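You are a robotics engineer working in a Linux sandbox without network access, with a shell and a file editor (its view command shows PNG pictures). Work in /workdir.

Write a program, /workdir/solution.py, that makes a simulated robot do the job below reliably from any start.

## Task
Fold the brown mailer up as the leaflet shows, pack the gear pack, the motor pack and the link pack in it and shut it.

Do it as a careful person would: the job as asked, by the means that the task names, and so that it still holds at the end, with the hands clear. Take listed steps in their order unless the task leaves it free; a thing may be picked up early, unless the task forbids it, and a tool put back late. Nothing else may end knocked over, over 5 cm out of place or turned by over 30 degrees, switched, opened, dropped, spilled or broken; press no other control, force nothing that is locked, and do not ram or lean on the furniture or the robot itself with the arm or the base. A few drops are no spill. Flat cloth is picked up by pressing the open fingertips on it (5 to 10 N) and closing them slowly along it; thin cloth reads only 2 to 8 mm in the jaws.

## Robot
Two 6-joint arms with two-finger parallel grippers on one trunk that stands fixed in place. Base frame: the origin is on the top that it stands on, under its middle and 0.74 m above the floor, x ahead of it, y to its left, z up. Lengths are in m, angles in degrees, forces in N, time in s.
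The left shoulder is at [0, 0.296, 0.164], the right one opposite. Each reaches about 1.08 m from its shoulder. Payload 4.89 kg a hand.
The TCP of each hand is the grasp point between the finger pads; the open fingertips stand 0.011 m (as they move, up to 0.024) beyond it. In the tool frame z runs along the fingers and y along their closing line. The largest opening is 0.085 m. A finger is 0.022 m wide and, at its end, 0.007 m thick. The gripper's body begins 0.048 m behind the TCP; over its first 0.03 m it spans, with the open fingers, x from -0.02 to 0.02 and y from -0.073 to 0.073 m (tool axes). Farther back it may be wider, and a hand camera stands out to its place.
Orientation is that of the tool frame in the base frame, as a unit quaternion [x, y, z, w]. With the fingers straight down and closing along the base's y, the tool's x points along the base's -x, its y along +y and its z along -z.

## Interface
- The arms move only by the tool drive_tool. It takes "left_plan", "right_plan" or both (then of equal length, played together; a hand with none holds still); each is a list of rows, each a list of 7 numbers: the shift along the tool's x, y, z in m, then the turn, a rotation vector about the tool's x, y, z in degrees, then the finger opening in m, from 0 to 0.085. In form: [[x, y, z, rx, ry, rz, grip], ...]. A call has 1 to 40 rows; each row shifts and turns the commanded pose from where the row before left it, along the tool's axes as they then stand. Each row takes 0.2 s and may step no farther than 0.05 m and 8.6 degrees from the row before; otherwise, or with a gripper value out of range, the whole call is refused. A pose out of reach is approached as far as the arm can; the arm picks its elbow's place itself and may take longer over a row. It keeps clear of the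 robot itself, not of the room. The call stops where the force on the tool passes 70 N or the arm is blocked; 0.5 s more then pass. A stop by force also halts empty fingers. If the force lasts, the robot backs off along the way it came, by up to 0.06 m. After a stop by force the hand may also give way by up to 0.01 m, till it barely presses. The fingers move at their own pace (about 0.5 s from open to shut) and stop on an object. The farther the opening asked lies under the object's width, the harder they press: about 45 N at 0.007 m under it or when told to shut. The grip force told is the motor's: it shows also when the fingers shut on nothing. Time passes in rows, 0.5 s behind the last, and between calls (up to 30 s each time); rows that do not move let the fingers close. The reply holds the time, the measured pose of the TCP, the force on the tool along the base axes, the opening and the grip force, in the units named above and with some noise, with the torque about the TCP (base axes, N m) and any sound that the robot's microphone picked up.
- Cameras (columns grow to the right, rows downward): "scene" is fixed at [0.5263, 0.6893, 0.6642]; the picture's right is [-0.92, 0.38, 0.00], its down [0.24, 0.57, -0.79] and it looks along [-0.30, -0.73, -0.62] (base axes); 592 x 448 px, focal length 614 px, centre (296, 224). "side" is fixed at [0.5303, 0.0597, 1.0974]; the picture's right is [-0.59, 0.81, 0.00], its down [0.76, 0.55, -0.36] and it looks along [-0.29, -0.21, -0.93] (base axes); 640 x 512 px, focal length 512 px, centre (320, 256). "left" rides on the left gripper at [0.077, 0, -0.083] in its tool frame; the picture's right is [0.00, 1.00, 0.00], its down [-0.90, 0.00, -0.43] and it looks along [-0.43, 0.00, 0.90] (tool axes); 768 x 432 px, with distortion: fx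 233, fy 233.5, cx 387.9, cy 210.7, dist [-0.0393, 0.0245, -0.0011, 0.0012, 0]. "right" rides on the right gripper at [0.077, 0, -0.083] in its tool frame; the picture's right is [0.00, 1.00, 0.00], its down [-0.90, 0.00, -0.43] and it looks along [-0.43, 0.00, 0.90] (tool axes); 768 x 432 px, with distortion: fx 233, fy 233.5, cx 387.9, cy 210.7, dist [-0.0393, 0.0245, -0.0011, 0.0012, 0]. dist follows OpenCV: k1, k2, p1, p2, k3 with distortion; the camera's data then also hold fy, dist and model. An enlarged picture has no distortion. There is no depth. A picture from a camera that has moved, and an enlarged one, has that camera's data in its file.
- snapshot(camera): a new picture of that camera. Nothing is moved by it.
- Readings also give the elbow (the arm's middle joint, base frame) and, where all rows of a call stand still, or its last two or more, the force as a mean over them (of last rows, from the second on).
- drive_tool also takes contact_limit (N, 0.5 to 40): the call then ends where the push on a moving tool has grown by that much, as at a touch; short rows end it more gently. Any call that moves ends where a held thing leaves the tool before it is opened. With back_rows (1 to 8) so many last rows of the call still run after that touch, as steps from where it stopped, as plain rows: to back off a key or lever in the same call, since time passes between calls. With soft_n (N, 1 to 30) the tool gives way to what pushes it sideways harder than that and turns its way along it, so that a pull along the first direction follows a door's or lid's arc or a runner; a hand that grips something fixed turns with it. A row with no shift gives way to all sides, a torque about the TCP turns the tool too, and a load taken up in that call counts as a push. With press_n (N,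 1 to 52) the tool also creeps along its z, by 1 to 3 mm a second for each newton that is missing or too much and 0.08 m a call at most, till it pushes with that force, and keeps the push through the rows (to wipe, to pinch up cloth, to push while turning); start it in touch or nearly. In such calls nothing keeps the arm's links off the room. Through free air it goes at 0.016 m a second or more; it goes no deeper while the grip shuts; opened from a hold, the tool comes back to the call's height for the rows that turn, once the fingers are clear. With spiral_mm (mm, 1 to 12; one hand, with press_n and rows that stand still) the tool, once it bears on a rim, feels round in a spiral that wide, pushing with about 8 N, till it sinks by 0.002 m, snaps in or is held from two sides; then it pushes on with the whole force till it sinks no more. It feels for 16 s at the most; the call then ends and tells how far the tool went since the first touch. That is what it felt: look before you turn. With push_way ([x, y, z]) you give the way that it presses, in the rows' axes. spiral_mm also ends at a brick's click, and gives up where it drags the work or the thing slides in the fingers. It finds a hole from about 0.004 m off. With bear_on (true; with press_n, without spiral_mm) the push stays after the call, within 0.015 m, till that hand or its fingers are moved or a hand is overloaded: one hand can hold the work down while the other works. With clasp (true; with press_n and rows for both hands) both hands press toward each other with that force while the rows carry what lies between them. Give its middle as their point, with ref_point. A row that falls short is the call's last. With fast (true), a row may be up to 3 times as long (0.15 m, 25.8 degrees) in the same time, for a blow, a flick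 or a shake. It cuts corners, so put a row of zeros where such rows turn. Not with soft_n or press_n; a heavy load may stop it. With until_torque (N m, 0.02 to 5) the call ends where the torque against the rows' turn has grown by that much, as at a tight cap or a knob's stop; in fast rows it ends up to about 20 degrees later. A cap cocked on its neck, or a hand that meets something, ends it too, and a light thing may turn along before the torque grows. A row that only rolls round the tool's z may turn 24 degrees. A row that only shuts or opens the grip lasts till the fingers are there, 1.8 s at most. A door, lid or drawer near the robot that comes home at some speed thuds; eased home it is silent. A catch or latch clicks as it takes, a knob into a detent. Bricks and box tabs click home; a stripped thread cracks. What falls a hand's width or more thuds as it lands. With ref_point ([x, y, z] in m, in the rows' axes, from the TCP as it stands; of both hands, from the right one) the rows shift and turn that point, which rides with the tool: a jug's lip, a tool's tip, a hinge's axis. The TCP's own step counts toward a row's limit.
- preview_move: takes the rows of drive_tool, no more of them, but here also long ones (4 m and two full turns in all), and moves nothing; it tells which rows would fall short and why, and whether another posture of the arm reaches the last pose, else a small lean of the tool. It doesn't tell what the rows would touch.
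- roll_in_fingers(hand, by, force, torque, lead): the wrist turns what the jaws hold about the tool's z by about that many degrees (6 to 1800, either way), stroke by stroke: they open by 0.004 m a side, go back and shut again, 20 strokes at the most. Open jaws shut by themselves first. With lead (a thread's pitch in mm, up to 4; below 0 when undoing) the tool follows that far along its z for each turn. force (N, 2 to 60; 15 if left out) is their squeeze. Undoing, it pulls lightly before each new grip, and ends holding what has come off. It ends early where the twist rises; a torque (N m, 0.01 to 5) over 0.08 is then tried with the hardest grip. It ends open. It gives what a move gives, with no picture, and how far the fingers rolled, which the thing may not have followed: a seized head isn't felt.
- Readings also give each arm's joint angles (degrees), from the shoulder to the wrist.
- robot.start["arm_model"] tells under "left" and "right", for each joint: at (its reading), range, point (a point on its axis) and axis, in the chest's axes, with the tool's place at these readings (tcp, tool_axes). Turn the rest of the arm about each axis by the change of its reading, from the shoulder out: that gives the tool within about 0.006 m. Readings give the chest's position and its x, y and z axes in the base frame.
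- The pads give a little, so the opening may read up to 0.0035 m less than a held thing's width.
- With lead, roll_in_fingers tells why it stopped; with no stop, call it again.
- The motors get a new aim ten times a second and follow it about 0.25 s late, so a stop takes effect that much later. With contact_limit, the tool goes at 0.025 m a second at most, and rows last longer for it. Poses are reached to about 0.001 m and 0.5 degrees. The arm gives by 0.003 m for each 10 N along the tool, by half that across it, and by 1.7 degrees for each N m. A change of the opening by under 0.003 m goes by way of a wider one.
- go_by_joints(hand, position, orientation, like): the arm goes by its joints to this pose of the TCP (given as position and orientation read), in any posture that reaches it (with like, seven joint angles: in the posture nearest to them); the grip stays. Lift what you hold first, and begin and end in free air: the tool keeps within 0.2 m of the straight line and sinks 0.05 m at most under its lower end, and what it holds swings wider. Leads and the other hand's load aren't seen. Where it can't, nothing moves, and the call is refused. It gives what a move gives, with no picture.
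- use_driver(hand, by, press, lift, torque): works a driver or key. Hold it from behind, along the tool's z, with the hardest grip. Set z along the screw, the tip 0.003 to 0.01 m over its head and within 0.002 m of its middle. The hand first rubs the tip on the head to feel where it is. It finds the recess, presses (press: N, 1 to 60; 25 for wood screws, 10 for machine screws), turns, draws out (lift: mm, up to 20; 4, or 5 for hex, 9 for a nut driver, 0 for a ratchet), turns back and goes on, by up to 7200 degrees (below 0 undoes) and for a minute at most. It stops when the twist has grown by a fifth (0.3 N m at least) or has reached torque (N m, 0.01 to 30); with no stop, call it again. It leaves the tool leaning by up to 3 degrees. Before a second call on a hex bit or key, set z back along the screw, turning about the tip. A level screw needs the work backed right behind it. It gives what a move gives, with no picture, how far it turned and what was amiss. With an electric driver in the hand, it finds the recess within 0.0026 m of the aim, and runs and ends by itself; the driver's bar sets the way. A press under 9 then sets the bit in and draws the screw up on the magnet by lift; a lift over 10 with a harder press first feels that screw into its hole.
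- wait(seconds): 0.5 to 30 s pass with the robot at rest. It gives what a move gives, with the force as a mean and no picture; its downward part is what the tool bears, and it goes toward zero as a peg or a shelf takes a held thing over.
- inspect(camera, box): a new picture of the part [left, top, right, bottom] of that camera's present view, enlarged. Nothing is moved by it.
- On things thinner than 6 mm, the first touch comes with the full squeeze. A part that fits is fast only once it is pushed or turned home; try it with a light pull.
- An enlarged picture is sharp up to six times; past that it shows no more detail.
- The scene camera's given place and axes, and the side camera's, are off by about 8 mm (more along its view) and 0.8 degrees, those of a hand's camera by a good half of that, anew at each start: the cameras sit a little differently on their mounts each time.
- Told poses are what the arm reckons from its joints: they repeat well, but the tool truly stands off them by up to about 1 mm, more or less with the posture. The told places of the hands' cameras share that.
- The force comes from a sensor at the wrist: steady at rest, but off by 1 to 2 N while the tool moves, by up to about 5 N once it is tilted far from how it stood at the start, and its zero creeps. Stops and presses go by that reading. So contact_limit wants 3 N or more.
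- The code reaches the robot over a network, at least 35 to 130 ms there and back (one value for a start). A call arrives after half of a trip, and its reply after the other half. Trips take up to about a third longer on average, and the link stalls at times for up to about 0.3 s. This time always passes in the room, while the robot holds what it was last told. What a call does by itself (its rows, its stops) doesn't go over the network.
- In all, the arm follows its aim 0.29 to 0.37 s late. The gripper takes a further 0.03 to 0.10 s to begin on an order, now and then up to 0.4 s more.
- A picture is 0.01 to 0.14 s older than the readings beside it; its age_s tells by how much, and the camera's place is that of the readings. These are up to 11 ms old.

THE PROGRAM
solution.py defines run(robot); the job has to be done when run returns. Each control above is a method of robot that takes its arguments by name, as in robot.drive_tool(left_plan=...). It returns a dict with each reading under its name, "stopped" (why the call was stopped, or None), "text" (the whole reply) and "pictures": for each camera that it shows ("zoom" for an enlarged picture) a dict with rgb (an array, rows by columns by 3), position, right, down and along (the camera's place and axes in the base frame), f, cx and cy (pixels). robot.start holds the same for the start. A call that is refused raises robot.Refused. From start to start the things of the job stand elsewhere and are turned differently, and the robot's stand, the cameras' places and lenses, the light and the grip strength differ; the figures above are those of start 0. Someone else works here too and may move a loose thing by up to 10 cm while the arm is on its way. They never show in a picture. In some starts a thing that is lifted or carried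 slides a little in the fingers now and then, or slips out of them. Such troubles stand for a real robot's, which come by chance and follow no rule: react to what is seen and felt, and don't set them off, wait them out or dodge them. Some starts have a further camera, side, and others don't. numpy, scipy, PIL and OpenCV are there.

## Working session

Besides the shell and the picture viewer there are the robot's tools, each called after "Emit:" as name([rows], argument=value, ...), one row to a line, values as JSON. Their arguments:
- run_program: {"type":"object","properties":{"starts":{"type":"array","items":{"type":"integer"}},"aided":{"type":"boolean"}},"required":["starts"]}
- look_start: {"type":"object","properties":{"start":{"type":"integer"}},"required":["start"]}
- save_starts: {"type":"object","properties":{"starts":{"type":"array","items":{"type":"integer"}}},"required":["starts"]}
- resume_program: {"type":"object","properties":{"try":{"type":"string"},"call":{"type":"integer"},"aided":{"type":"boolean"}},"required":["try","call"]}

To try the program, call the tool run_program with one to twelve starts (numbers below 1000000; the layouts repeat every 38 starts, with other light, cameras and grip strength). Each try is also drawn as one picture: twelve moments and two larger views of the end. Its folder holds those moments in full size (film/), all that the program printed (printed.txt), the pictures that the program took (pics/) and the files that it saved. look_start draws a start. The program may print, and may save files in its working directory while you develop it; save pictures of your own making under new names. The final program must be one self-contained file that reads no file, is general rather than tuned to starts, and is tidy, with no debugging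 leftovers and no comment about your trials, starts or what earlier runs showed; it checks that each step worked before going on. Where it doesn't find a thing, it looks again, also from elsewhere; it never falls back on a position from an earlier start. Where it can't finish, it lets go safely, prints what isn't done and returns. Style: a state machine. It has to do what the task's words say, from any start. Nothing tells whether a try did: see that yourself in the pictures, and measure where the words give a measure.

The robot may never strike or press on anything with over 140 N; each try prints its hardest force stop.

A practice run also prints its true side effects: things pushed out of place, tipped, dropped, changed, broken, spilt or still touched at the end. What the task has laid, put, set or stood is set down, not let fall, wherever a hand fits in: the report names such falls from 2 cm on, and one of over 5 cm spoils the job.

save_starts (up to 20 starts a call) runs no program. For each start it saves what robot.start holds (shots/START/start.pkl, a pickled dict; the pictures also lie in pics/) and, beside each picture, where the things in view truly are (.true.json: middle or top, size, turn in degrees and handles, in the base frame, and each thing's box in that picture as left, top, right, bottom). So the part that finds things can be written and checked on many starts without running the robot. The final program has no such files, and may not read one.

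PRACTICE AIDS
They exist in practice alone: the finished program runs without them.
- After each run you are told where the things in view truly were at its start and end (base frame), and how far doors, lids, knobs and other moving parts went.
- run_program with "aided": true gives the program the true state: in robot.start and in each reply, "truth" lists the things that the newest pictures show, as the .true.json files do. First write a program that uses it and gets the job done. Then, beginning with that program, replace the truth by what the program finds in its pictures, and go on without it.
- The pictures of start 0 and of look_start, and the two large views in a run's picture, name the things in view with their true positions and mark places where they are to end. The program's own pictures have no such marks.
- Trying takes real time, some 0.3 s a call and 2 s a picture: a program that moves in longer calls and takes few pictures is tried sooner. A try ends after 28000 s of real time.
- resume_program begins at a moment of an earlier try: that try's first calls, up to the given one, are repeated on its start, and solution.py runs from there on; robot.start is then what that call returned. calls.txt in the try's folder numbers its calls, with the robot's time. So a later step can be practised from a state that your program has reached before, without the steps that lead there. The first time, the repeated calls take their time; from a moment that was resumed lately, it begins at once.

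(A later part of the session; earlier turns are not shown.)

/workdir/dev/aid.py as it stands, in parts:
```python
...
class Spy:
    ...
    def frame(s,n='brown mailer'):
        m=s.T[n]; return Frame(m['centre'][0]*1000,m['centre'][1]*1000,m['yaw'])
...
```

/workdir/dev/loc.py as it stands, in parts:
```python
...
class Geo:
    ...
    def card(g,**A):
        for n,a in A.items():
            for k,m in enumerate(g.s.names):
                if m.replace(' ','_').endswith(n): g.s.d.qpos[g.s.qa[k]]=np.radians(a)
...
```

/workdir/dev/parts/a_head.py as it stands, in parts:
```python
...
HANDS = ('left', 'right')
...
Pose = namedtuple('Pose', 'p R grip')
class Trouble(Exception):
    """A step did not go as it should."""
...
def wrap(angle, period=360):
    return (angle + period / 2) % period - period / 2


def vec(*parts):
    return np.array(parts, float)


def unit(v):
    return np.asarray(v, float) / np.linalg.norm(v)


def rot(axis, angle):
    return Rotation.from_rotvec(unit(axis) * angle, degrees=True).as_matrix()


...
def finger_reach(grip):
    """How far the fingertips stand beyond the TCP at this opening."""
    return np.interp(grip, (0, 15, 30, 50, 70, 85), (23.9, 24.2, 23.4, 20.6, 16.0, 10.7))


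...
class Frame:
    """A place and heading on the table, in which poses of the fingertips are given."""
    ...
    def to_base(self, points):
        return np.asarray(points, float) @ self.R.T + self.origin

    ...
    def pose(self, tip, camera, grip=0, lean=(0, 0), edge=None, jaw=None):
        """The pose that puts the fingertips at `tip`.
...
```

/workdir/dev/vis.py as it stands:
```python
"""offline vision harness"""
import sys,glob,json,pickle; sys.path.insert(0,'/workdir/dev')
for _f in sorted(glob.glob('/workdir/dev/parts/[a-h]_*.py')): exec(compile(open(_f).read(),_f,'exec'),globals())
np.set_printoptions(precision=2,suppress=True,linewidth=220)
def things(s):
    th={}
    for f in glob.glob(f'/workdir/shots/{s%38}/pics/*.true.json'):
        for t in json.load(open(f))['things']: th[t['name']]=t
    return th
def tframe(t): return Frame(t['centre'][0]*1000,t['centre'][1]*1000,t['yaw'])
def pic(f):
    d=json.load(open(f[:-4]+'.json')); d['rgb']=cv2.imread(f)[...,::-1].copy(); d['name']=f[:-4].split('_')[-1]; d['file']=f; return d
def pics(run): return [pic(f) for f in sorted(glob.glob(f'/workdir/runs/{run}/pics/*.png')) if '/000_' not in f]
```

```bash
cd /workdir && cat > dev/parts/c_model.py <<'E'
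# ---------------------------------------------------------------- the things

HALF_LENGTH, HALF_WIDTH, DEPTH, CARD = 108.3, 66.5, 73.0, 3.0
LID_LENGTH = 129.0
SIGNS = (1, -1)
PACKS = {'gear': vec(90, 55, 16), 'link': vec(70, 48, 16), 'motor': vec(80, 44, 17)}

Panel = namedtuple('Panel', 'parent hinge axis outline')


def blank():
    """The panels of the flat blank, each after the one that it hangs on."""
    def mirrored(half):
        return half + [(-x, y) for x, y in reversed(half)]

    def strip(side, half):
        return [(side * x, y) for y, x in mirrored([(y, x) for x, y in half])]

    panels = {'floor': (None, (0, 0), X, mirrored([(108.3, -66.5), (108.3, 66.5)]))}
    for end in SIGNS:
        panels['wall', end] = 'floor', (0, end * 66.5), end * X, mirrored([(105, end * 66.5), (105, end * 139.5)])
    panels['lid'] = ('wall', 1), (0, 139.5), X, mirrored([(97, 139.5), (97, 268.5)])
    panels['tuck'] = 'lid', (0, 268.5), X, mirrored([(92, 268.5), (92, 324), (89, 332), (81, 335)])
    for side in SIGNS:
        axis = -side * Y
        for end in SIGNS:
            panels['ear', side, end] = ('wall', end), (side * 105, 0), axis, [
                (side * x, end * y) for x, y in ((105, 69.5), (167, 69.5), (167, 122), (142, 135), (105, 138))]
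        panels['outer', side] = 'floor', (side * 108.3, 0), axis, strip(side, [(108.3, 67.5), (181.3, 67.5)])
        panels['ridge', side] = ('outer', side), (side * 181.3, 0), axis, strip(side, [(181.3, 64), (188, 64)])
        panels['inner', side] = ('ridge', side), (side * 188, 0), axis, strip(side, [(188, 60.5), (259, 60.5)])
        panels['wing', side] = 'lid', (side * 97, 0), axis, [
            (side * x, y) for x, y in ((97, 141.5), (110, 144), (123, 150), (140, 166), (160.5, 196),
                                       (160.5, 239.5), (97, 262))]
    return {name: Panel(parent, vec(*hinge, CARD / 2), axis, np.c_[outline, np.full(len(outline), CARD / 2)])
            for name, (parent, hinge, axis, outline) in panels.items()}


PANELS = blank()


def unfold(angles):
    """The turn and shift that take each panel from the flat blank to its place at these angles."""
    places = {None: (np.eye(3), np.zeros(3))}
    turns = Rotation.from_rotvec([panel.axis * angles.get(name, 0) for name, panel in PANELS.items()], degrees=True)
    for (name, panel), turn in zip(PANELS.items(), turns.as_matrix()):
        R, t = places[panel.parent]
        places[name] = R @ turn, t + R @ (panel.hinge - turn @ panel.hinge)
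    return [places[name] for name in PANELS]


def mailer_shape(angles):
    """The corners of each panel in the mailer's frame."""
    return [panel.outline @ R.T + t for panel, (R, t) in zip(PANELS.values(), unfold(angles))]


def pack_shape(size, lift=0):
    return [np.array(list(product((-0.5, 0.5), (-0.5, 0.5), (0, 1)))) * size + lift * Z]


def rim_points(spacing=5):
    """Points along the rims of the flat blank: their panel's number, their place and the rim's way."""
    rims = [(number, a + (b - a) * share, unit(b - a))
            for number, panel in enumerate(PANELS.values())
            for a, b in zip(panel.outline, np.roll(panel.outline, 1, axis=0))
            for share in np.linspace(0, 1, int(np.linalg.norm(b - a) / spacing) + 2)[1:-1]]
    return tuple(map(np.array, zip(*rims)))


E
cat > dev/parts/c_sight.py <<'E'
# ---------------------------------------------------------------- sight

class Camera:
    """What has been learnt of a camera: the table's colour in it and the error of its mount."""

    def __init__(self):
        self.white, self.mount = None, np.zeros(6)


class View:
    """One picture. Colours are log ratios, reckoned from the colour of the table."""

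    def __init__(self, picture, camera, grip=None):
        self.camera = camera
        self.position = np.array(picture['position']) * 1000
        self.axes = np.array([picture[key] for key in ('right', 'down', 'along')])
        self.focal = vec(picture['f'], picture.get('fy') or picture['f'])
        self.centre = vec(picture['cx'], picture['cy'])
        self.dist = np.zeros(5) if picture.get('dist') is None else picture['dist']
        rgb = cv2.GaussianBlur(np.asarray(picture['rgb'], np.float32), (0, 0), 0.7)
        self.size = rgb.shape[:2]
        if camera.white is None:
            seen = self.sample(rgb, np.array(list(product(range(100, 350, 10), range(-460, 470, 10), [0]))))
            grey = seen[(seen.min(axis=1) > 40) & (seen.min(axis=1) > 0.75 * seen.max(axis=1))]
            camera.white = np.median(grey / grey.mean(axis=1)[:, None], axis=0) if len(grey) else np.ones(3)
        red, green, blue = np.moveaxis(np.log(rgb / camera.white.astype(np.float32) + 4), 2, 0)
        self.warm, self.red = red - blue, red - green
        self.card = (self.warm > 0.3) & (np.abs(self.red - 0.41 * self.warm) < 0.11)
        self.hidden = (red < np.log(50)) & (np.abs(self.warm) < 0.3) & (self.red < 0.2)
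        self.hidden = cv2.morphologyEx(self.hidden.astype(np.uint8), cv2.MORPH_OPEN, np.ones((5, 5))) > 0
        if grip is not None:
            self.hidden |= self.paint(gripper_shape(grip)) > 0

    def project(self, points):
        """Columns and rows of points in the base frame."""
        mount = self.camera.mount
        seen = ((points - self.position) @ self.axes.T - mount[:3]) @ cv2.Rodrigues(np.radians(mount[3:]))[0]
        x, y = (seen[:, :2] / np.maximum(seen[:, 2:], 1)).T
        r2 = np.minimum(x * x + y * y, 5)
        k1, k2, p1, p2, k3 = self.dist
        swell = 1 + r2 * (k1 + r2 * (k2 + r2 * k3)) + 2 * np.clip(p1 * y + p2 * x, -0.1, 0.1)
        return np.c_[x * swell + p2 * r2, y * swell + p1 * r2] * self.focal + self.centre

    def sample(self, image, points):
        """The values of an image at points in the base frame; zero out of view."""
        column, row = np.rint(self.project(points)).astype(int).T
        inside = (row >= 0) & (row < self.size[0]) & (column >= 0) & (column < self.size[1])
        return (image[row * inside, column * inside].T * inside).T

    def paint(self, solids):
        """The pixels that these convex solids cover."""
        canvas = np.zeros(self.size, np.uint8)
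        corners = np.rint(8 * np.clip(self.project(np.vstack(solids)), -3000, 3000)).astype(np.int32)
        for part in np.split(corners, np.cumsum([len(solid) for solid in solids[:-1]], dtype=int)):
            cv2.fillConvexPoly(canvas, cv2.convexHull(part), 1, shift=3)
        return canvas

    def votes(self, mask):
        """For each pixel: 1 where a thing shows, -1 where it does not and 0 where it could be hidden."""
        return np.where(self.hidden, 0, np.where(mask, 1, -1)).astype(np.int8)


def gripper_shape(pose):
    """Solids round the fingers and the palm, a little too large."""
    half, reach = pose.grip / 2, finger_reach(pose.grip)
    tip = [(17, half - 6, reach + 7), (17, half + 14, reach + 7), (19, half - 6, reach - 42), (19, half + 24, reach - 38)]
    link = [(22, half - 6, reach - 42), (22, half + 36, reach - 42), (24, 80, -70), (24, 4, -72)]
    palm = [(24, 0, -56), (24, 34, -56), (24, 34, -75), (24, 0, -75)]
    return [np.array([(flank * x, finger * y, z) for x, y, z in part for flank in SIGNS]) @ pose.R.T + pose.p
            for part in (tip, link, palm) for finger in SIGNS]


def agreement(polls, frame, shape):
    """The sum of the votes under a shape's outline, over pairs of a view and its votes."""
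    solids = [frame.to_base(solid) for solid in shape]
    return sum(cv2.sumElems(view.paint(solids).view(np.int8) * votes)[0] for view, votes in polls)


def climb(polls, frame, shape, steps, radius):
    """Shift and turn a shape, by ever smaller steps, to where it agrees best with the votes."""
    place = vec(*frame.origin[:2], frame.yaw)
    best = agreement(polls, frame, shape)
    for step in steps:
        moved = True
        while moved:
            moved = False
            for way, sign in product(np.diag((step, step, np.degrees(step / radius))), SIGNS):
                score = agreement(polls, Frame(*place + sign * way), shape)
                if score > best:
                    best, place, moved = score, place + sign * way, True
    return Frame(*place), best


class OutlineFit:
    """Fits the mailer's place, the angles of its creases and the cameras' mounts to its outline."""

    NUMBER, POINT, WAY = rim_points()

    def __init__(self, views, frame, angles, slack, cameras=()):
        self.views, self.angles, self.creases, self.cameras = views, dict(angles), list(slack), cameras
        self.start = np.concatenate([(*frame.origin[:2], frame.yaw), [angles.get(name, 0) for name in slack],
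                                     *[camera.mount for camera in cameras]])
        self.spread = np.concatenate([(20, 20, 10), list(slack.values()), *[(6, 6, 6, 1, 1, 1)] * len(cameras)])
        values = self.start.copy()
        for reach in (9, 6, 4, 3, 3):
            self._adopt(values)
            matches = [self._match(view, reach) for view in views]
            miss = self._miss(matches, values)
            slopes = np.column_stack([(self._miss(matches, values + 0.05 * way) - miss) / 0.05
                                      for way in np.eye(len(values))])
            step = np.zeros(len(values))
            for _ in range(8):
                weights = 0.2 / (1 + ((miss + slopes @ step) / (reach / 5)) ** 2)
                step = np.linalg.solve(slopes.T * weights @ slopes + np.diag(self.spread ** -2.0),
                                       (self.start - values) / self.spread ** 2 - slopes.T * weights @ miss)
            values += step
        self.residual = self._miss(matches, values)
        self.matched = np.sum(np.abs(self.residual) < 1.5)
        self.share = self.matched / max(sum(match[-1] for match in matches), 1)
        self.matches = matches

    def _adopt(self, values):
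        self.frame = Frame(*values[:3])
        self.angles.update(zip(self.creases, values[3:]))
        for camera, mount in zip(self.cameras, values[3 + len(self.creases):].reshape(-1, 6)):
            camera.mount = mount.copy()
        self.turns, shifts = (np.array(part)[self.NUMBER] for part in zip(*unfold(self.angles)))
        self.points = self.frame.to_base(np.einsum('nij,nj->ni', self.turns, self.POINT) + shifts)

    def _match(self, view, reach):
        """Look across each rim that should stand against the background for the place where the card ends."""
        faces = self.turns[:, :, 2] @ self.frame.R.T
        skin = faces * CARD / 2 * np.sign(np.sum(faces * (view.position - self.points), axis=1))[:, None]
        at = view.project(self.points + skin)
        way = view.project(self.points + skin + np.einsum('nij,nj->ni', self.turns, self.WAY) @ self.frame.R.T) - at
        out = way[:, ::-1] * (1, -1) / (np.linalg.norm(way, axis=1)[:, None] + 1e-9)

        def across(image, offsets, beyond):
            where = at[:, None] + out[:, None] * np.reshape(offsets, (-1, 1))
            return map_coordinates(image.astype(np.float32), where.T[::-1], order=1, cval=beyond).T

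        covered = across(view.paint([self.frame.to_base(solid) for solid in mailer_shape(self.angles)]),
                         (-6, -3.5, 3.5, 6), 0) @ (1, 1, -1, -1)
        out *= np.sign(covered)[:, None]
        offsets = np.arange(-reach - 1.5, reach + 1.6, 0.5)
        due = (np.abs(covered) > 1.9) & (across(view.hidden, offsets, 1).max(axis=1) < 0.5)
        profile = across(np.clip(view.warm, 0, 0.55), offsets, 0)
        drop = profile[:, :-6] - profile[:, 6:]
        peak = np.argmax(drop, axis=1)
        found = due & (drop.max(axis=1) > 0.17) & (peak > 0) & (peak < drop.shape[1] - 1)
        hump = np.clip(drop - 0.7 * drop.max(axis=1)[:, None], 0, None)
        hump *= np.abs(np.arange(drop.shape[1]) - peak[:, None]) < 5
        edge = at + out * (hump @ offsets[3:-3] / (hump.sum(axis=1) + 1e-9))[:, None]
        return found, skin[found], edge[found], out[found], due.sum()

    def _miss(self, matches, values):
        self._adopt(values)
        return np.concatenate([np.sum((view.project(self.points[found] + skin) - edge) * out, axis=1)
                               for view, (found, skin, edge, out, _) in zip(self.views, matches)])


E
cat >> dev/vis.py <<'E'
def hand_pose(p,grip=85):
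    A=np.array([p['right'],p['down'],p['along']]).T; T=np.array([(0,1,0),(-.9026,0,-.4305),(-.4305,0,.9026)]).T; R=A@T.T
    return Pose(np.array(p['position'])*1000-R@(77,0,-83),R,grip)
def mkviews(ps,cams,grip=85):
    out=[]
    for p in ps:
        v=View(p,cams.setdefault(p['name'],Camera()),hand_pose(p,grip) if p['name'] in HANDS else None); v.rgb=p['rgb']; out.append(v)
    return out
def overlay(v,solids,match=None,k=1):
    im=cv2.resize(v.rgb[...,::-1].copy(),None,fx=k,fy=k,interpolation=cv2.INTER_CUBIC)
    h=cv2.resize(v.hidden.astype(np.uint8),None,fx=k,fy=k)>0; im[h]=im[h]*0.7+(60,0,40)
    for s in solids:
        P=np.vstack([np.linspace(a,b,6) for a,b in zip(s,np.roll(s,-1,0))]); cv2.polylines(im,[np.rint((np.clip(v.project(P),-3e3,3e3)+.5)*k*8-4).astype(np.int32)],True,(0,255,0),1,cv2.LINE_AA,3)
    if match is not None:
        for e in match[2]: cv2.circle(im,tuple(np.rint((e+.5)*k-.5).astype(int)),1,(0,0,255),-1)
    return im
def sheet(ims,cols=2,f='/tmp/a.png'):
    ims=list(ims); ims+=[ims[0]*0]*(-len(ims)%cols); cv2.imwrite(f,np.vstack([np.hstack(ims[i:i+cols]) for i in range(0,len(ims),cols)]))
E
cat > /tmp/v2.py <<'E'
import sys,time; sys.path.insert(0,'/workdir/dev')
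from vis import *
RES=[]
for s in(0,7,14,16,18,22,23,33):
    th=things(s); B=tframe(th['brown mailer']); cams={}; t0=time.time()
    V=mkviews(pics(f'024_start{s}'),cams)
    g=np.array(list(product(range(-50,520,10),range(-500,501,10),[3])),float)
    polls=[(v,v.votes(v.card)) for v in V]
    c=g[sum(v.sample(m,g) for v,m in polls)>0].mean(0); shape=mailer_shape({})
    f=max((Frame(*(c-rot(Z,a)@(0,62,0))[:2],a) for a in range(-180,180,10)),key=lambda f:agreement(polls,f,shape))
    f,sc=climb(polls,f,shape,(16,8,4,2),200); t1=time.time()
    fit=OutlineFit(V,f,{},{},list(cams.values())); b=fit.frame
    print(s,'coarse',f.origin[:2]-B.origin[:2],round(wrap(f.yaw-B.yaw),1),'fine',b.origin[:2]-B.origin[:2],round(wrap(b.yaw-B.yaw),2),fit.matched,round(fit.share,2),'res',np.median(fit.residual).round(2),(1.48*np.median(abs(fit.residual))).round(2),*[c.mount for c in cams.values()],round(t1-t0,1),round(time.time()-t1,1))
    RES.append((np.concatenate([np.flatnonzero(m[0]) for m in fit.matches]),fit.residual))
    if s==23: sheet([overlay(v,[b.to_base(x) for x in shape],m) for v,m in list(zip(V,fit.matches))[1:5]])
pickle.dump(RES,open('/tmp/res.pkl','wb'))
E
python3 /tmp/v2.py
```

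```text
0 coarse [-1.36  3.32] 0.9 fine [-0.45  0.23] -0.2 1051 0.9 res 0.01 0.31 [ 5.35  1.8  -9.86  0.22 -0.34  0.02] [-0.05 -3.12 -3.87  0.24 -0.13  0.79] 0.2 0.1
7 coarse [1.73 0.06] 0.6 fine [-0.36  0.32] -0.12 1316 0.92 res -0.01 0.37 [ 0.7  -0.43 -5.36 -0.    0.1   0.04] [ 8.45 -0.69 -1.46  0.05 -0.16 -0.11] 0.2 0.1
14 coarse [ 1.15 -0.08] -0.3 fine [-0.56  0.44] -0.48 1295 0.92 res 0.03 0.36 [-1.78  0.16 -0.62 -0.23  0.27  0.17] [ 2.53  0.22 -2.51 -0.21  0.48 -0.04] 0.1 0.1
16 coarse [-2.75 -2.82] 0.0 fine [0.05 1.11] -0.37 1326 0.92 res -0.01 0.38 [ 5.66  3.06 -2.08 -0.43  0.27  0.49] [-5.44  6.31 -7.63  0.04  0.35  0.25] 0.2 0.1
18 coarse [-1.02  1.28] 0.0 fine [0.66 0.44] -0.1 1273 0.9 res -0.01 0.33 [ -5.12  -2.68 -12.38  -0.33   0.28  -0.52] [ 0.48  5.38 -4.8  -0.19  0.39 -0.21] 0.1 0.1
22 coarse [-0.9   0.65] -0.1 fine [-0.92  0.44] 0.25 1361 0.91 res 0.01 0.34 [-1.54  0.09 -8.3  -0.51  0.22 -0.22] [ 3.93  2.73  1.94  0.06 -0.36  0.06] 0.2 0.1
23 coarse [-0.18  1.15] -0.1 fine [-1.23  0.08] 0.01 1368 0.9 res -0.04 0.38 [ 1.03  4.47  3.53 -0.27  0.26 -0.4 ] [ 1.83  1.04  0.92  0.18  0.13 -0.3 ] 0.1 0.1
33 coarse [-1.61 -1.53] -0.1 fine [0.16 0.93] -0.36 1187 0.89 res -0.03 0.35 [-0.53  1.31  2.58  0.35  0.66  0.06] [ 2.07 -1.13 -1.35 -0.42 -0.07  0.55] 0.1 0.1
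```

View /tmp/a.png

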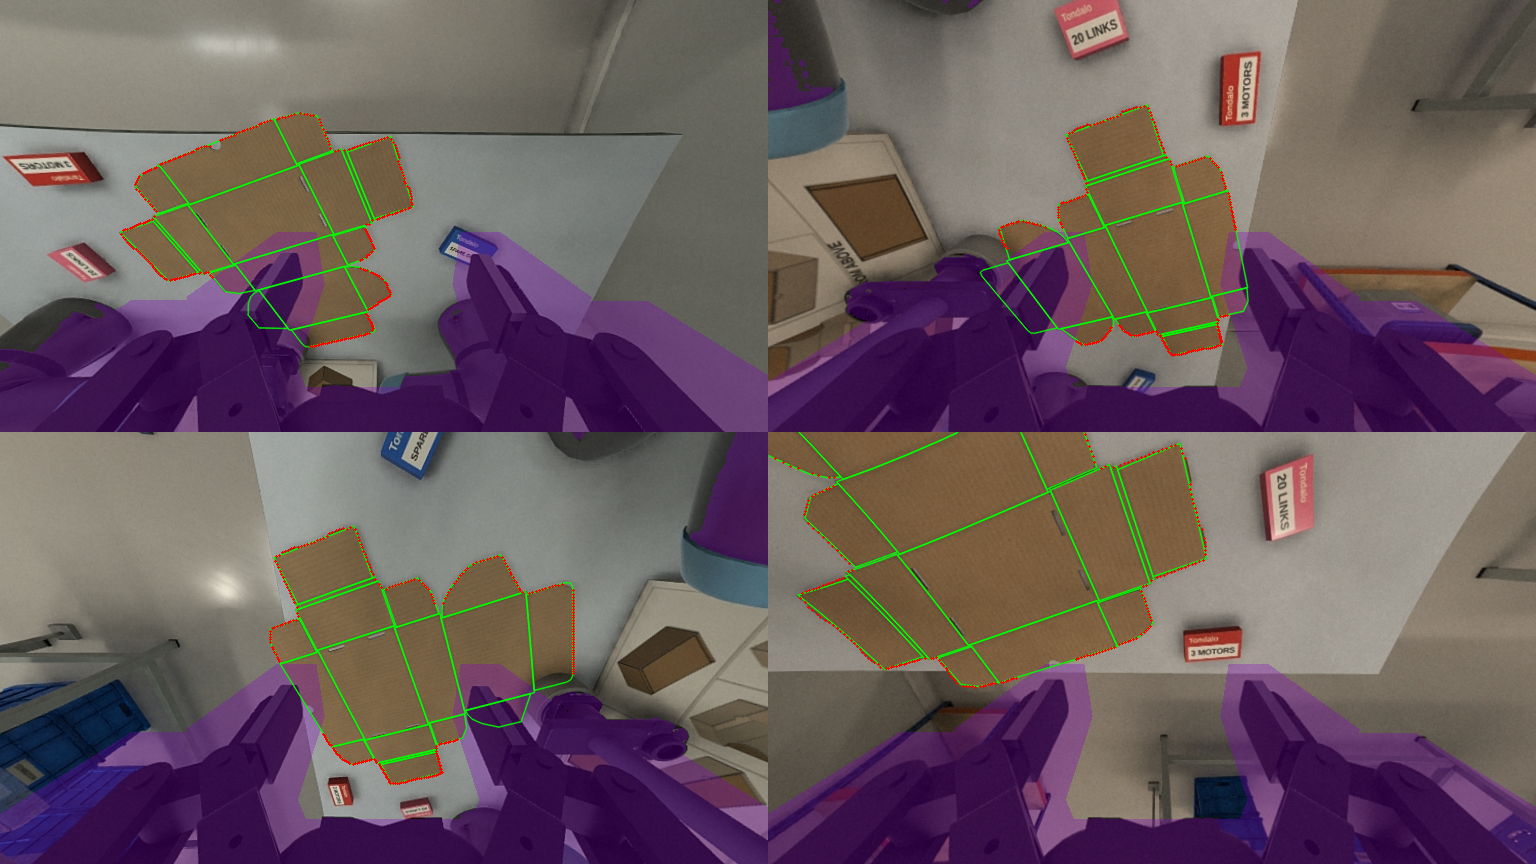

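```bash
cd /workdir && cat > /tmp/v3.py <<'E'
import sys,time; sys.path.insert(0,'/workdir/dev')
from vis import *
from scipy.optimize import least_squares
acc={}
for s in(0,7,14,16,18,22,23,33):
    th=things(s); B=tframe(th['brown mailer']); cams={}
    V=mkviews(pics(f'024_start{s}'),cams); C=list(cams.values())
    fit=OutlineFit(V,B,{},{},C); b=fit.frame
    v0=np.r_[b.origin[:2],b.yaw,C[0].mount,C[1].mount]; f0=V[0].focal.copy(); c0=V[0].centre.copy(); d0=np.array(V[0].dist,float)
    def res(x,use):
        e=x[15:]*use
        for v in V:
            k=C.index(v.camera)*4; v.focal=f0*(1+e[1+k]/100); v.centre=c0+e[2+k:4+k]; v.dist=d0+(e[4+k]/100,0,0,0,0)
        return np.r_[fit._miss(fit.matches,x[:15])+e[0],x[15:]*.01]
    r=least_squares(res,np.r_[v0,np.zeros(9)],args=(np.ones(9),),loss='cauchy',f_scale=.6,diff_step=None)
    print(s,r.x[:2]-B.origin[:2],'z',r.x[[5,11]],'swell',r.x[15].round(2),r.x[16:20],r.x[20:24],(1.48*np.median(abs(r.fun))).round(2))
    rr=res(r.x,np.ones(9)); i=0
    for v,(found,skin,edge,out,_) in zip(V,fit.matches):
        idx=np.flatnonzero(found); n=np.cross(fit.WAY[idx],Z)@fit.frame.R.T
        sc=np.abs(np.sum((v.project(fit.points[idx]+n)-v.project(fit.points[idx]))*out,1))
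        for j,e,k in zip(idx,rr[i:i+len(idx)],sc):
            if k>.5: P=fit.POINT[j]; nm=list(PANELS)[fit.NUMBER[j]]; acc.setdefault((nm if isinstance(nm,str) else nm[0],tuple(np.abs(fit.WAY[j][:2]).round(1)),int(abs(P[0])//15),int(abs(P[1])//12)),[]).append((abs(P[0]),abs(P[1]),-e/k))
        i+=len(idx)
last=None
for k in sorted(acc):
    a=np.array(acc[k])
    if len(a)>15:
        if k[:2]!=last: print('\n',k[0],np.array(k[1]),end=': '); last=k[:2]
        print('(%.0f,%.0f)%+.1f'%tuple(np.median(a,0)),end=' ')
E
python3 /tmp/v3.py
```

```text
0 [-0.36  0.06] z [-9.62 -7.65] swell 0.06 [-0.25 -0.78 -0.17  0.09] [ 0.59 -0.36  0.86  0.59] 0.22
7 [-0.42  0.45] z [-9.96 -0.61] swell 0.06 [1.04 0.01 0.3  0.32] [-0.28  0.55 -1.75  0.01] 0.31
14 [-0.37  0.09] z [ 1.05 -2.68] swell -0.08 [-0.64 -0.86 -0.95  0.07] [-0.15 -0.9  -0.91  0.4 ] 0.31
16 [-0.09  0.99] z [-0.37 -3.09] swell 0.03 [-0.35  0.21 -2.96 -0.06] [-1.19 -0.93 -3.22 -0.03] 0.34
18 [0.54 0.14] z [-14.81  -1.01] swell 0.06 [ 0.27 -1.29 -0.48  0.24] [-0.85 -0.9  -2.04 -0.21] 0.3
22 [-1.08  0.39] z [-13.15   1.17] swell 0.04 [ 0.98 -0.8   0.77  0.43] [ 0.08 -1.1  -2.76  0.09] 0.28
23 [-1.54 -0.03] z [-8.05 -1.59] swell 0.22 [ 2.7  -0.08  3.43  0.47] [ 0.48 -1.32 -0.83  0.12] 0.36
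33 [-0.23  0.76] z [-0.55 -3.75] swell 0.21 [ 0.55 -0.42  2.33  0.16] [ 0.3  -1.29 -0.22  0.15] 0.31

 ear [0. 1.]: (167,79)-0.1 (167,89)+0.0 (167,103)+0.0 (167,112)-0.0 
 ear [0.9 0.5]: (146,133)-0.1 (154,128)-0.2 
 ear [1.  0.1]: (114,137)-0.4 (128,136)-0.3 (137,135)-0.1 
 inner [0. 1.]: (259,7)-0.3 (259,17)-0.1 (259,27)+2.4 (259,41)+2.3 (259,51)-0.1 
 inner [1. 0.]: (193,60)+2.5 (202,60)+2.2 (216,60)+1.7 (231,60)+1.1 (245,60)+0.4 
 lid [0. 1.]: (97,264)+0.7 
 outer [1. 0.]: (172,68)+0.1 
 ridge [1. 0.]: (185,64)-0.6 
 tuck [0. 1.]: (92,273)+0.1 (92,282)-0.0 (92,294)+0.1 (92,306)+0.1 (92,317)-0.5 
 tuck [1. 0.]: (7,335)+0.0 (22,335)+0.1 (37,335)+0.1 (52,335)+0.1 (66,335)+0.1 (76,335)-1.1 
 wall [1. 0.]: (12,140)-0.6 (22,140)-0.1 (37,140)-0.1 (51,140)-0.1 (66,140)-0.1 (81,140)-0.1 (95,140)-0.2 
 wing [0. 1.]: (160,201)+0.2 (160,210)+0.2 (160,220)+0.1 (160,232)+0.0 
 wing [0.6 0.8]: (145,174)-0.3 (153,185)+0.1 (158,192)-0.2 
 wing [0.7 0.7]: (126,153)-1.0 (132,158)-0.6 (137,163)-0.7 
 wing [0.9 0.3]: (102,260)+0.0 (115,256)+0.1 (131,250)+0.1 (124,252)+0.1 (142,246)+0.1 (151,243)+0.0 
 wing [0.9 0.4]: (119,148)-0.8 
```

```bash
cd /workdir && cp -r dev/parts /workdir/dev/parts_v1 && python3 - <<'E'
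p='dev/parts/c_model.py'; s=open(p).read()
s=s.replace("""        panels['inner', side] = ('ridge', side), (side * 188, 0), axis, strip(side, [(188, 60.5), (259, 60.5)])
""","""        panels['inner', side] = ('ridge', side), (side * 188, 0), axis, strip(
            side, [(188, 63.2), (259, 60.5), (259, 47), (261.5, 46), (261.5, 24.5), (259, 23.5)])
""").replace("(181.3, 64), (188, 64)","(181.3, 63.4), (188, 63.4)").replace("(123, 150), (140, 166)","(123, 151), (140, 166.6)").replace("(92, 324), (89, 332), (81, 335)","(92, 318), (87, 330), (75, 335)")
s=s.replace("""def pack_shape(size, lift=0):
    return [np.array(list(product((-0.5, 0.5), (-0.5, 0.5), (0, 1)))) * size + lift * Z]
""","""def block(size, lift=0):
    \"\"\"The corners of a block that stands over the origin.\"\"\"
    return np.array(list(product((-0.5, 0.5), (-0.5, 0.5), (0, 1)))) * size + lift * Z
""")
open(p,'w').write(s)
p='dev/parts/c_sight.py'; s=open(p).read()
s=s.replace("self.centre = vec(picture['cx'], picture['cy'])","self.centre = vec(picture['cx'], picture['cy']) - 0.5")
s=s.replace("def __init__(self, picture, camera, grip=None):","def __init__(self, picture, camera, hand=None):").replace("""        if grip is not None:
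            self.hidden |= self.paint(gripper_shape(grip)) > 0""","""        if hand is not None:
            self.hidden |= self.paint(gripper_shape(hand)) > 0""")
s=s.replace("seen = self.sample(rgb, np.array(list(product(range(100, 350, 10), range(-460, 470, 10), [0]))))","seen = self.sample(rgb, grid((100, 350), (-460, 460), 10))")
s=s.replace("""        self.card = (self.warm > 0.3) & (np.abs(self.red - 0.41 * self.warm) < 0.11)
""","")
s=s.replace('''    def votes(self, mask):
        """For each pixel: 1 where a thing shows, -1 where it does not and 0 where it could be hidden."""
        return np.where(self.hidden, 0, np.where(mask, 1, -1)).astype(np.int8)
''','''    def votes(self, thing):
        """For each pixel: 1 where a thing shows, -1 where it does not and 0 where it could be hidden."""
        warm, red = self.warm, self.red
        shows = {'mailer': (warm > 0.3) & (np.abs(red - 0.41 * warm) < 0.11),
                 'gear': (warm < -0.65) & (red > 0.6 * warm),
                 'link': (red > 0.3) & (warm < red),
                 'motor': (red > 0.45) & (warm >= red) & (red > 0.65 * warm)}[thing].astype(np.uint8)
        if thing in PACKS:
            # A pack's colour runs round its white label.
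            whole = cv2.morphologyEx(shows, cv2.MORPH_CLOSE, np.ones((3, 3)))
            for patch in cv2.findContours(whole, cv2.RETR_EXTERNAL, cv2.CHAIN_APPROX_SIMPLE)[0]:
                cv2.fillConvexPoly(shows, cv2.convexHull(patch), 1)
        return np.where(self.hidden, 0, np.where(shows, 1, -1)).astype(np.int8)
''')
s=s.replace('''class Camera:''','''def grid(xs, ys, spacing, height=0):
    x, y = np.meshgrid(np.arange(*xs, spacing), np.arange(*ys, spacing))
    return np.c_[x.ravel(), y.ravel(), np.full(x.size, height)].astype(float)


class Camera:''')
open(p,'w').write(s)
E
cat > /tmp/v4.py <<'E'
import sys,time; sys.path.insert(0,'/workdir/dev')
from vis import *
ims=[]
for s in(14,18,22,23):
    th=things(s); V=mkviews(pics(f'024_start{s}'),{})
    for n in PACKS:
        P=tframe(th[n+' pack']); k=0
        for v in V:
            c=np.rint(v.project(P.origin[None]+8*Z)[0]).astype(int)
            if 50<c[0]<718 and 50<c[1]<382 and not v.hidden[c[1],c[0]] and k<2:
                k+=1; sl=np.s_[c[1]-50:c[1]+50,c[0]-50:c[0]+50]
                ims.append(cv2.resize(np.hstack([v.rgb[sl][...,::-1],np.dstack([(v.votes(m)[sl]>0)*255 for m in PACKS]).astype(np.uint8)]),None,fx=2,fy=2,interpolation=cv2.INTER_NEAREST))
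sheet(ims,4)
E
python3 /tmp/v4.py
```

```text
(no output)
```

View /tmp/a.png

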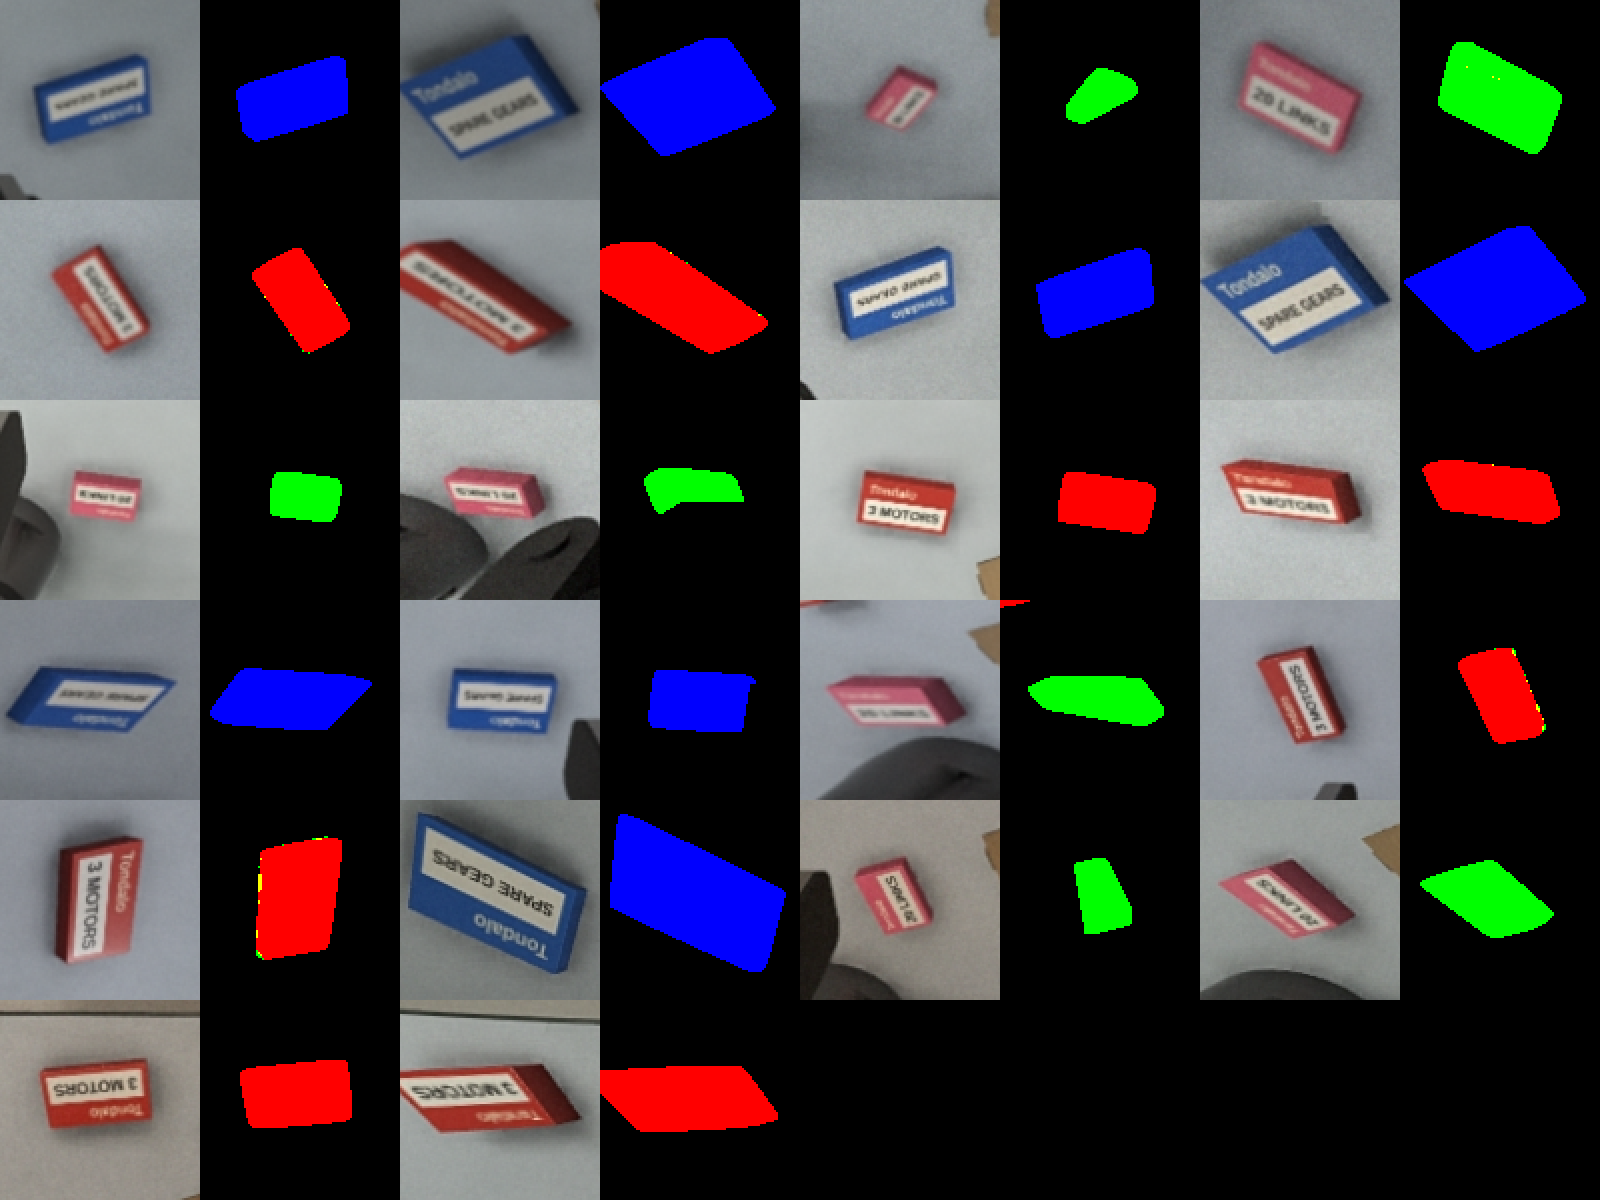

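```bash
cd /workdir && python3 - <<'E'
p='dev/parts/c_sight.py'; s=open(p).read()
a=s.index("        warm, red = self.warm, self.red\n"); b=s.index("def gripper_shape")
s=s[:a]+'''        if thing == 'mailer':
            shows = (self.warm > 0.3) & (np.abs(self.rosy) < 0.11)
        elif thing == 'gear':
            shows = filled((self.warm < -0.6) & (self.rosy > -0.25))
        else:
            weight = np.clip(self.rosy - 0.2, 0, 0.2) * ~self.hidden
            bluish = cv2.GaussianBlur((self.rosy - 0.59 * self.warm) * weight, (0, 0), 5) > 0
            shows = filled((self.rosy > 0.11) & ~self.hidden & (bluish == (thing == 'link')))
        return np.where(self.hidden, 0, np.where(shows, 1, -1)).astype(np.int8)


def filled(mask):
    """The larger patches of a mask with their hollows filled: a pack's colour runs round a white label."""
    whole = np.zeros(mask.shape, np.uint8)
    for patch in cv2.findContours(mask.astype(np.uint8), cv2.RETR_EXTERNAL, cv2.CHAIN_APPROX_SIMPLE)[0]:
        if cv2.contourArea(patch) > 40:
            cv2.fillConvexPoly(whole, cv2.convexHull(patch), 1)
    return whole > 0


'''+s[b:]
s=s.replace("self.warm, self.red = red - blue, red - green","self.warm, self.rosy = red - blue, 0.59 * red + 0.41 * blue - green")
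s=s.replace("& (self.red < 0.2)","& (self.rosy < 0.15)")
s=s.replace('"""One picture. Colours are log ratios, reckoned from the colour of the table."""','"""One picture. Its colours are log ratios: `warm` is nil on the table, `rosy` on table and card."""')
s+='''def find_mailer(views, angles, near=None):
    """The mailer's rough place: sought from `near`, or else all over the table."""
    polls, shape = [(view, view.votes('mailer')) for view in views], mailer_shape(angles)
    if near is None:
        cells = grid((-50, 520), (-500, 500), 10, CARD)
        cells = cells[sum(view.sample(votes, cells) for view, votes in polls) > 0]
        if len(cells) < 100:
            raise Trouble('the mailer is not in sight')
        middle = np.mean([panel.mean(axis=0) for panel in shape], axis=0)
        near = max((Frame(*(cells.mean(axis=0) - rot(Z, yaw) @ middle)[:2], yaw) for yaw in range(-180, 180, 10)),
                   key=lambda frame: agreement(polls, frame, shape))
    return climb(polls, near, shape, (16, 8, 4, 2), 200)[0]


def find_angle(views, frame, angles, crease, low, high):
    """The angle of a crease. The one that was expected stands unless another agrees clearly better."""
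    polls = [(view, view.votes('mailer')) for view in views]
    return max(np.r_[angles[crease], np.arange(low, high + 1, 4)],
               key=lambda angle: agreement(polls, frame, mailer_shape({**angles, crease: angle}))
               - 2 * abs(angle - angles[crease]))


def find_pack(views, name, cells, screens=()):
    """A pack's place on one of the cells, or None. `screens` has the solids that hide it in each view."""
    size = PACKS[name]
    polls, shape = [(view, view.votes(name)) for view in views], [block(size, cells[0, 2])]
    for (view, votes), solids in zip(polls, screens):
        if solids:
            votes[view.paint(solids) > 0] = 0
    tally = np.array([view.sample(votes, cells + size[2] * Z) for view, votes in polls])
    cells = cells[2 * (tally > 0).sum(axis=0) > (tally < 0).sum(axis=0)]
    if len(cells) < 12:
        return None
    close = np.linalg.norm(cells[:, None] - cells, axis=2) < 50
    x, y, _ = cells[close[np.argmax(close.sum(axis=1))]].mean(axis=0)
    frame = max((Frame(x, y, yaw) for yaw in range(0, 180, 10)), key=lambda frame: agreement(polls, frame, shape))
    frame = climb(polls, frame, shape, (6, 3, 1.5, 0.6), 35)[0]
    for view, votes in polls:
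        if agreement([(view, votes)], frame, shape) > 0.4 * view.paint([frame.to_base(shape[0])]).sum() > 60:
            return frame
    return None


def find_table_edge(views):
    """How far ahead the table ends; infinite where no edge shows."""
    xs, steps = np.arange(300, 580, 2), []
    cells = grid((300, 580), (-480, 480), 2)
    for view in views:
        clear = view.sample(~view.hidden & (np.abs(view.warm) < 0.25), cells).reshape(-1, len(xs))
        warm = view.sample(view.warm, cells).reshape(-1, len(xs))
        steps.append(np.ma.array(warm[:, 6:] - warm[:, :-6], mask=~(clear[:, 6:] & clear[:, :-6])))
    step = np.convolve(np.ma.median(np.ma.vstack(steps), axis=0).filled(0), np.ones(5) / 5, 'same')
    return xs[np.argmax(step) + 3] if step.max() > 0.04 else np.inf


'''
open(p,'w').write(s)
E
cat > /tmp/v2.py <<'E'
import sys,time; sys.path.insert(0,'/workdir/dev')
from vis import *
for s in(0,7,14,16,18,22,23,33):
    th=things(s); B=tframe(th['brown mailer']); cams={}; t0=time.time()
    V=mkviews(pics(f'024_start{s}'),cams)
    fit=OutlineFit(V,find_mailer(V,{}),{},{},list(cams.values())); b=fit.frame; e=find_table_edge(V)
    out=''
    for n in PACKS:
        P=tframe(th[n+' pack']); f=find_pack(V,n,grid((-60,min(e,520)),(-640,640),5))
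        out+=f' {n[0]}'+(f'{f.origin[:2]-P.origin[:2]}{wrap(f.yaw-P.yaw,180):.0f}' if f else 'NONE')
    print(s,b.origin[:2]-B.origin[:2],round(wrap(b.yaw-B.yaw),2),round(fit.share,2),(1.48*np.median(abs(fit.residual))).round(2),[c.mount[2].round(1).item() for c in cams.values()],'edge',e,out,round(time.time()-t0,1))
E
python3 /tmp/v2.py
```

```text
0 [-0.34  0.12] -0.17 0.97 0.24 [-10.0, -4.0] edge 464  g[-0.24  0.35]0 l[0.38 0.17]0 m[1.2  0.15]-0 0.5
7 [-0.19  0.36] -0.11 0.98 0.3 [-5.4, -1.9] edge 462  gNONE l[0.22 1.26]-0 m[-0.55  1.25]-0 0.5
14 [-0.44  0.14] -0.45 0.97 0.31 [-1.4, -2.8] edge 464  g[-0.17 -1.52]0 l[-1.08  1.31]0 m[0.74 1.48]-0 0.5
16 [-0.15  1.13] -0.38 0.97 0.27 [-2.0, -7.6] edge inf  g[-1.13  2.65]-0 l[-0.04  0.62]0 m[-0.45  0.68]0 0.6
18 [0.73 0.32] -0.13 0.98 0.23 [-12.8, -4.8] edge 464  g[ 1.7  -1.17]-1 l[0.95 0.56]0 m[-0.08  1.05]-1 0.5
22 [-0.83  0.42] 0.28 0.98 0.25 [-8.3, 1.6] edge 464  g[-2.23 -0.66]2 l[-0.11  1.91]0 m[0.67 1.68]-1 0.5
23 [-1.2   0.04] 0.02 0.98 0.21 [3.5, 0.7] edge 462  g[ 0.03 -0.45]1 l[-1.29  1.66]0 m[0.32 1.51]-0 0.6
33 [0.03 0.93] -0.32 0.95 0.24 [2.4, -1.7] edge 364  g[-0.52  0.96]-0 l[-0.61  2.35]-2 m[0.97 2.22]0 0.6
```

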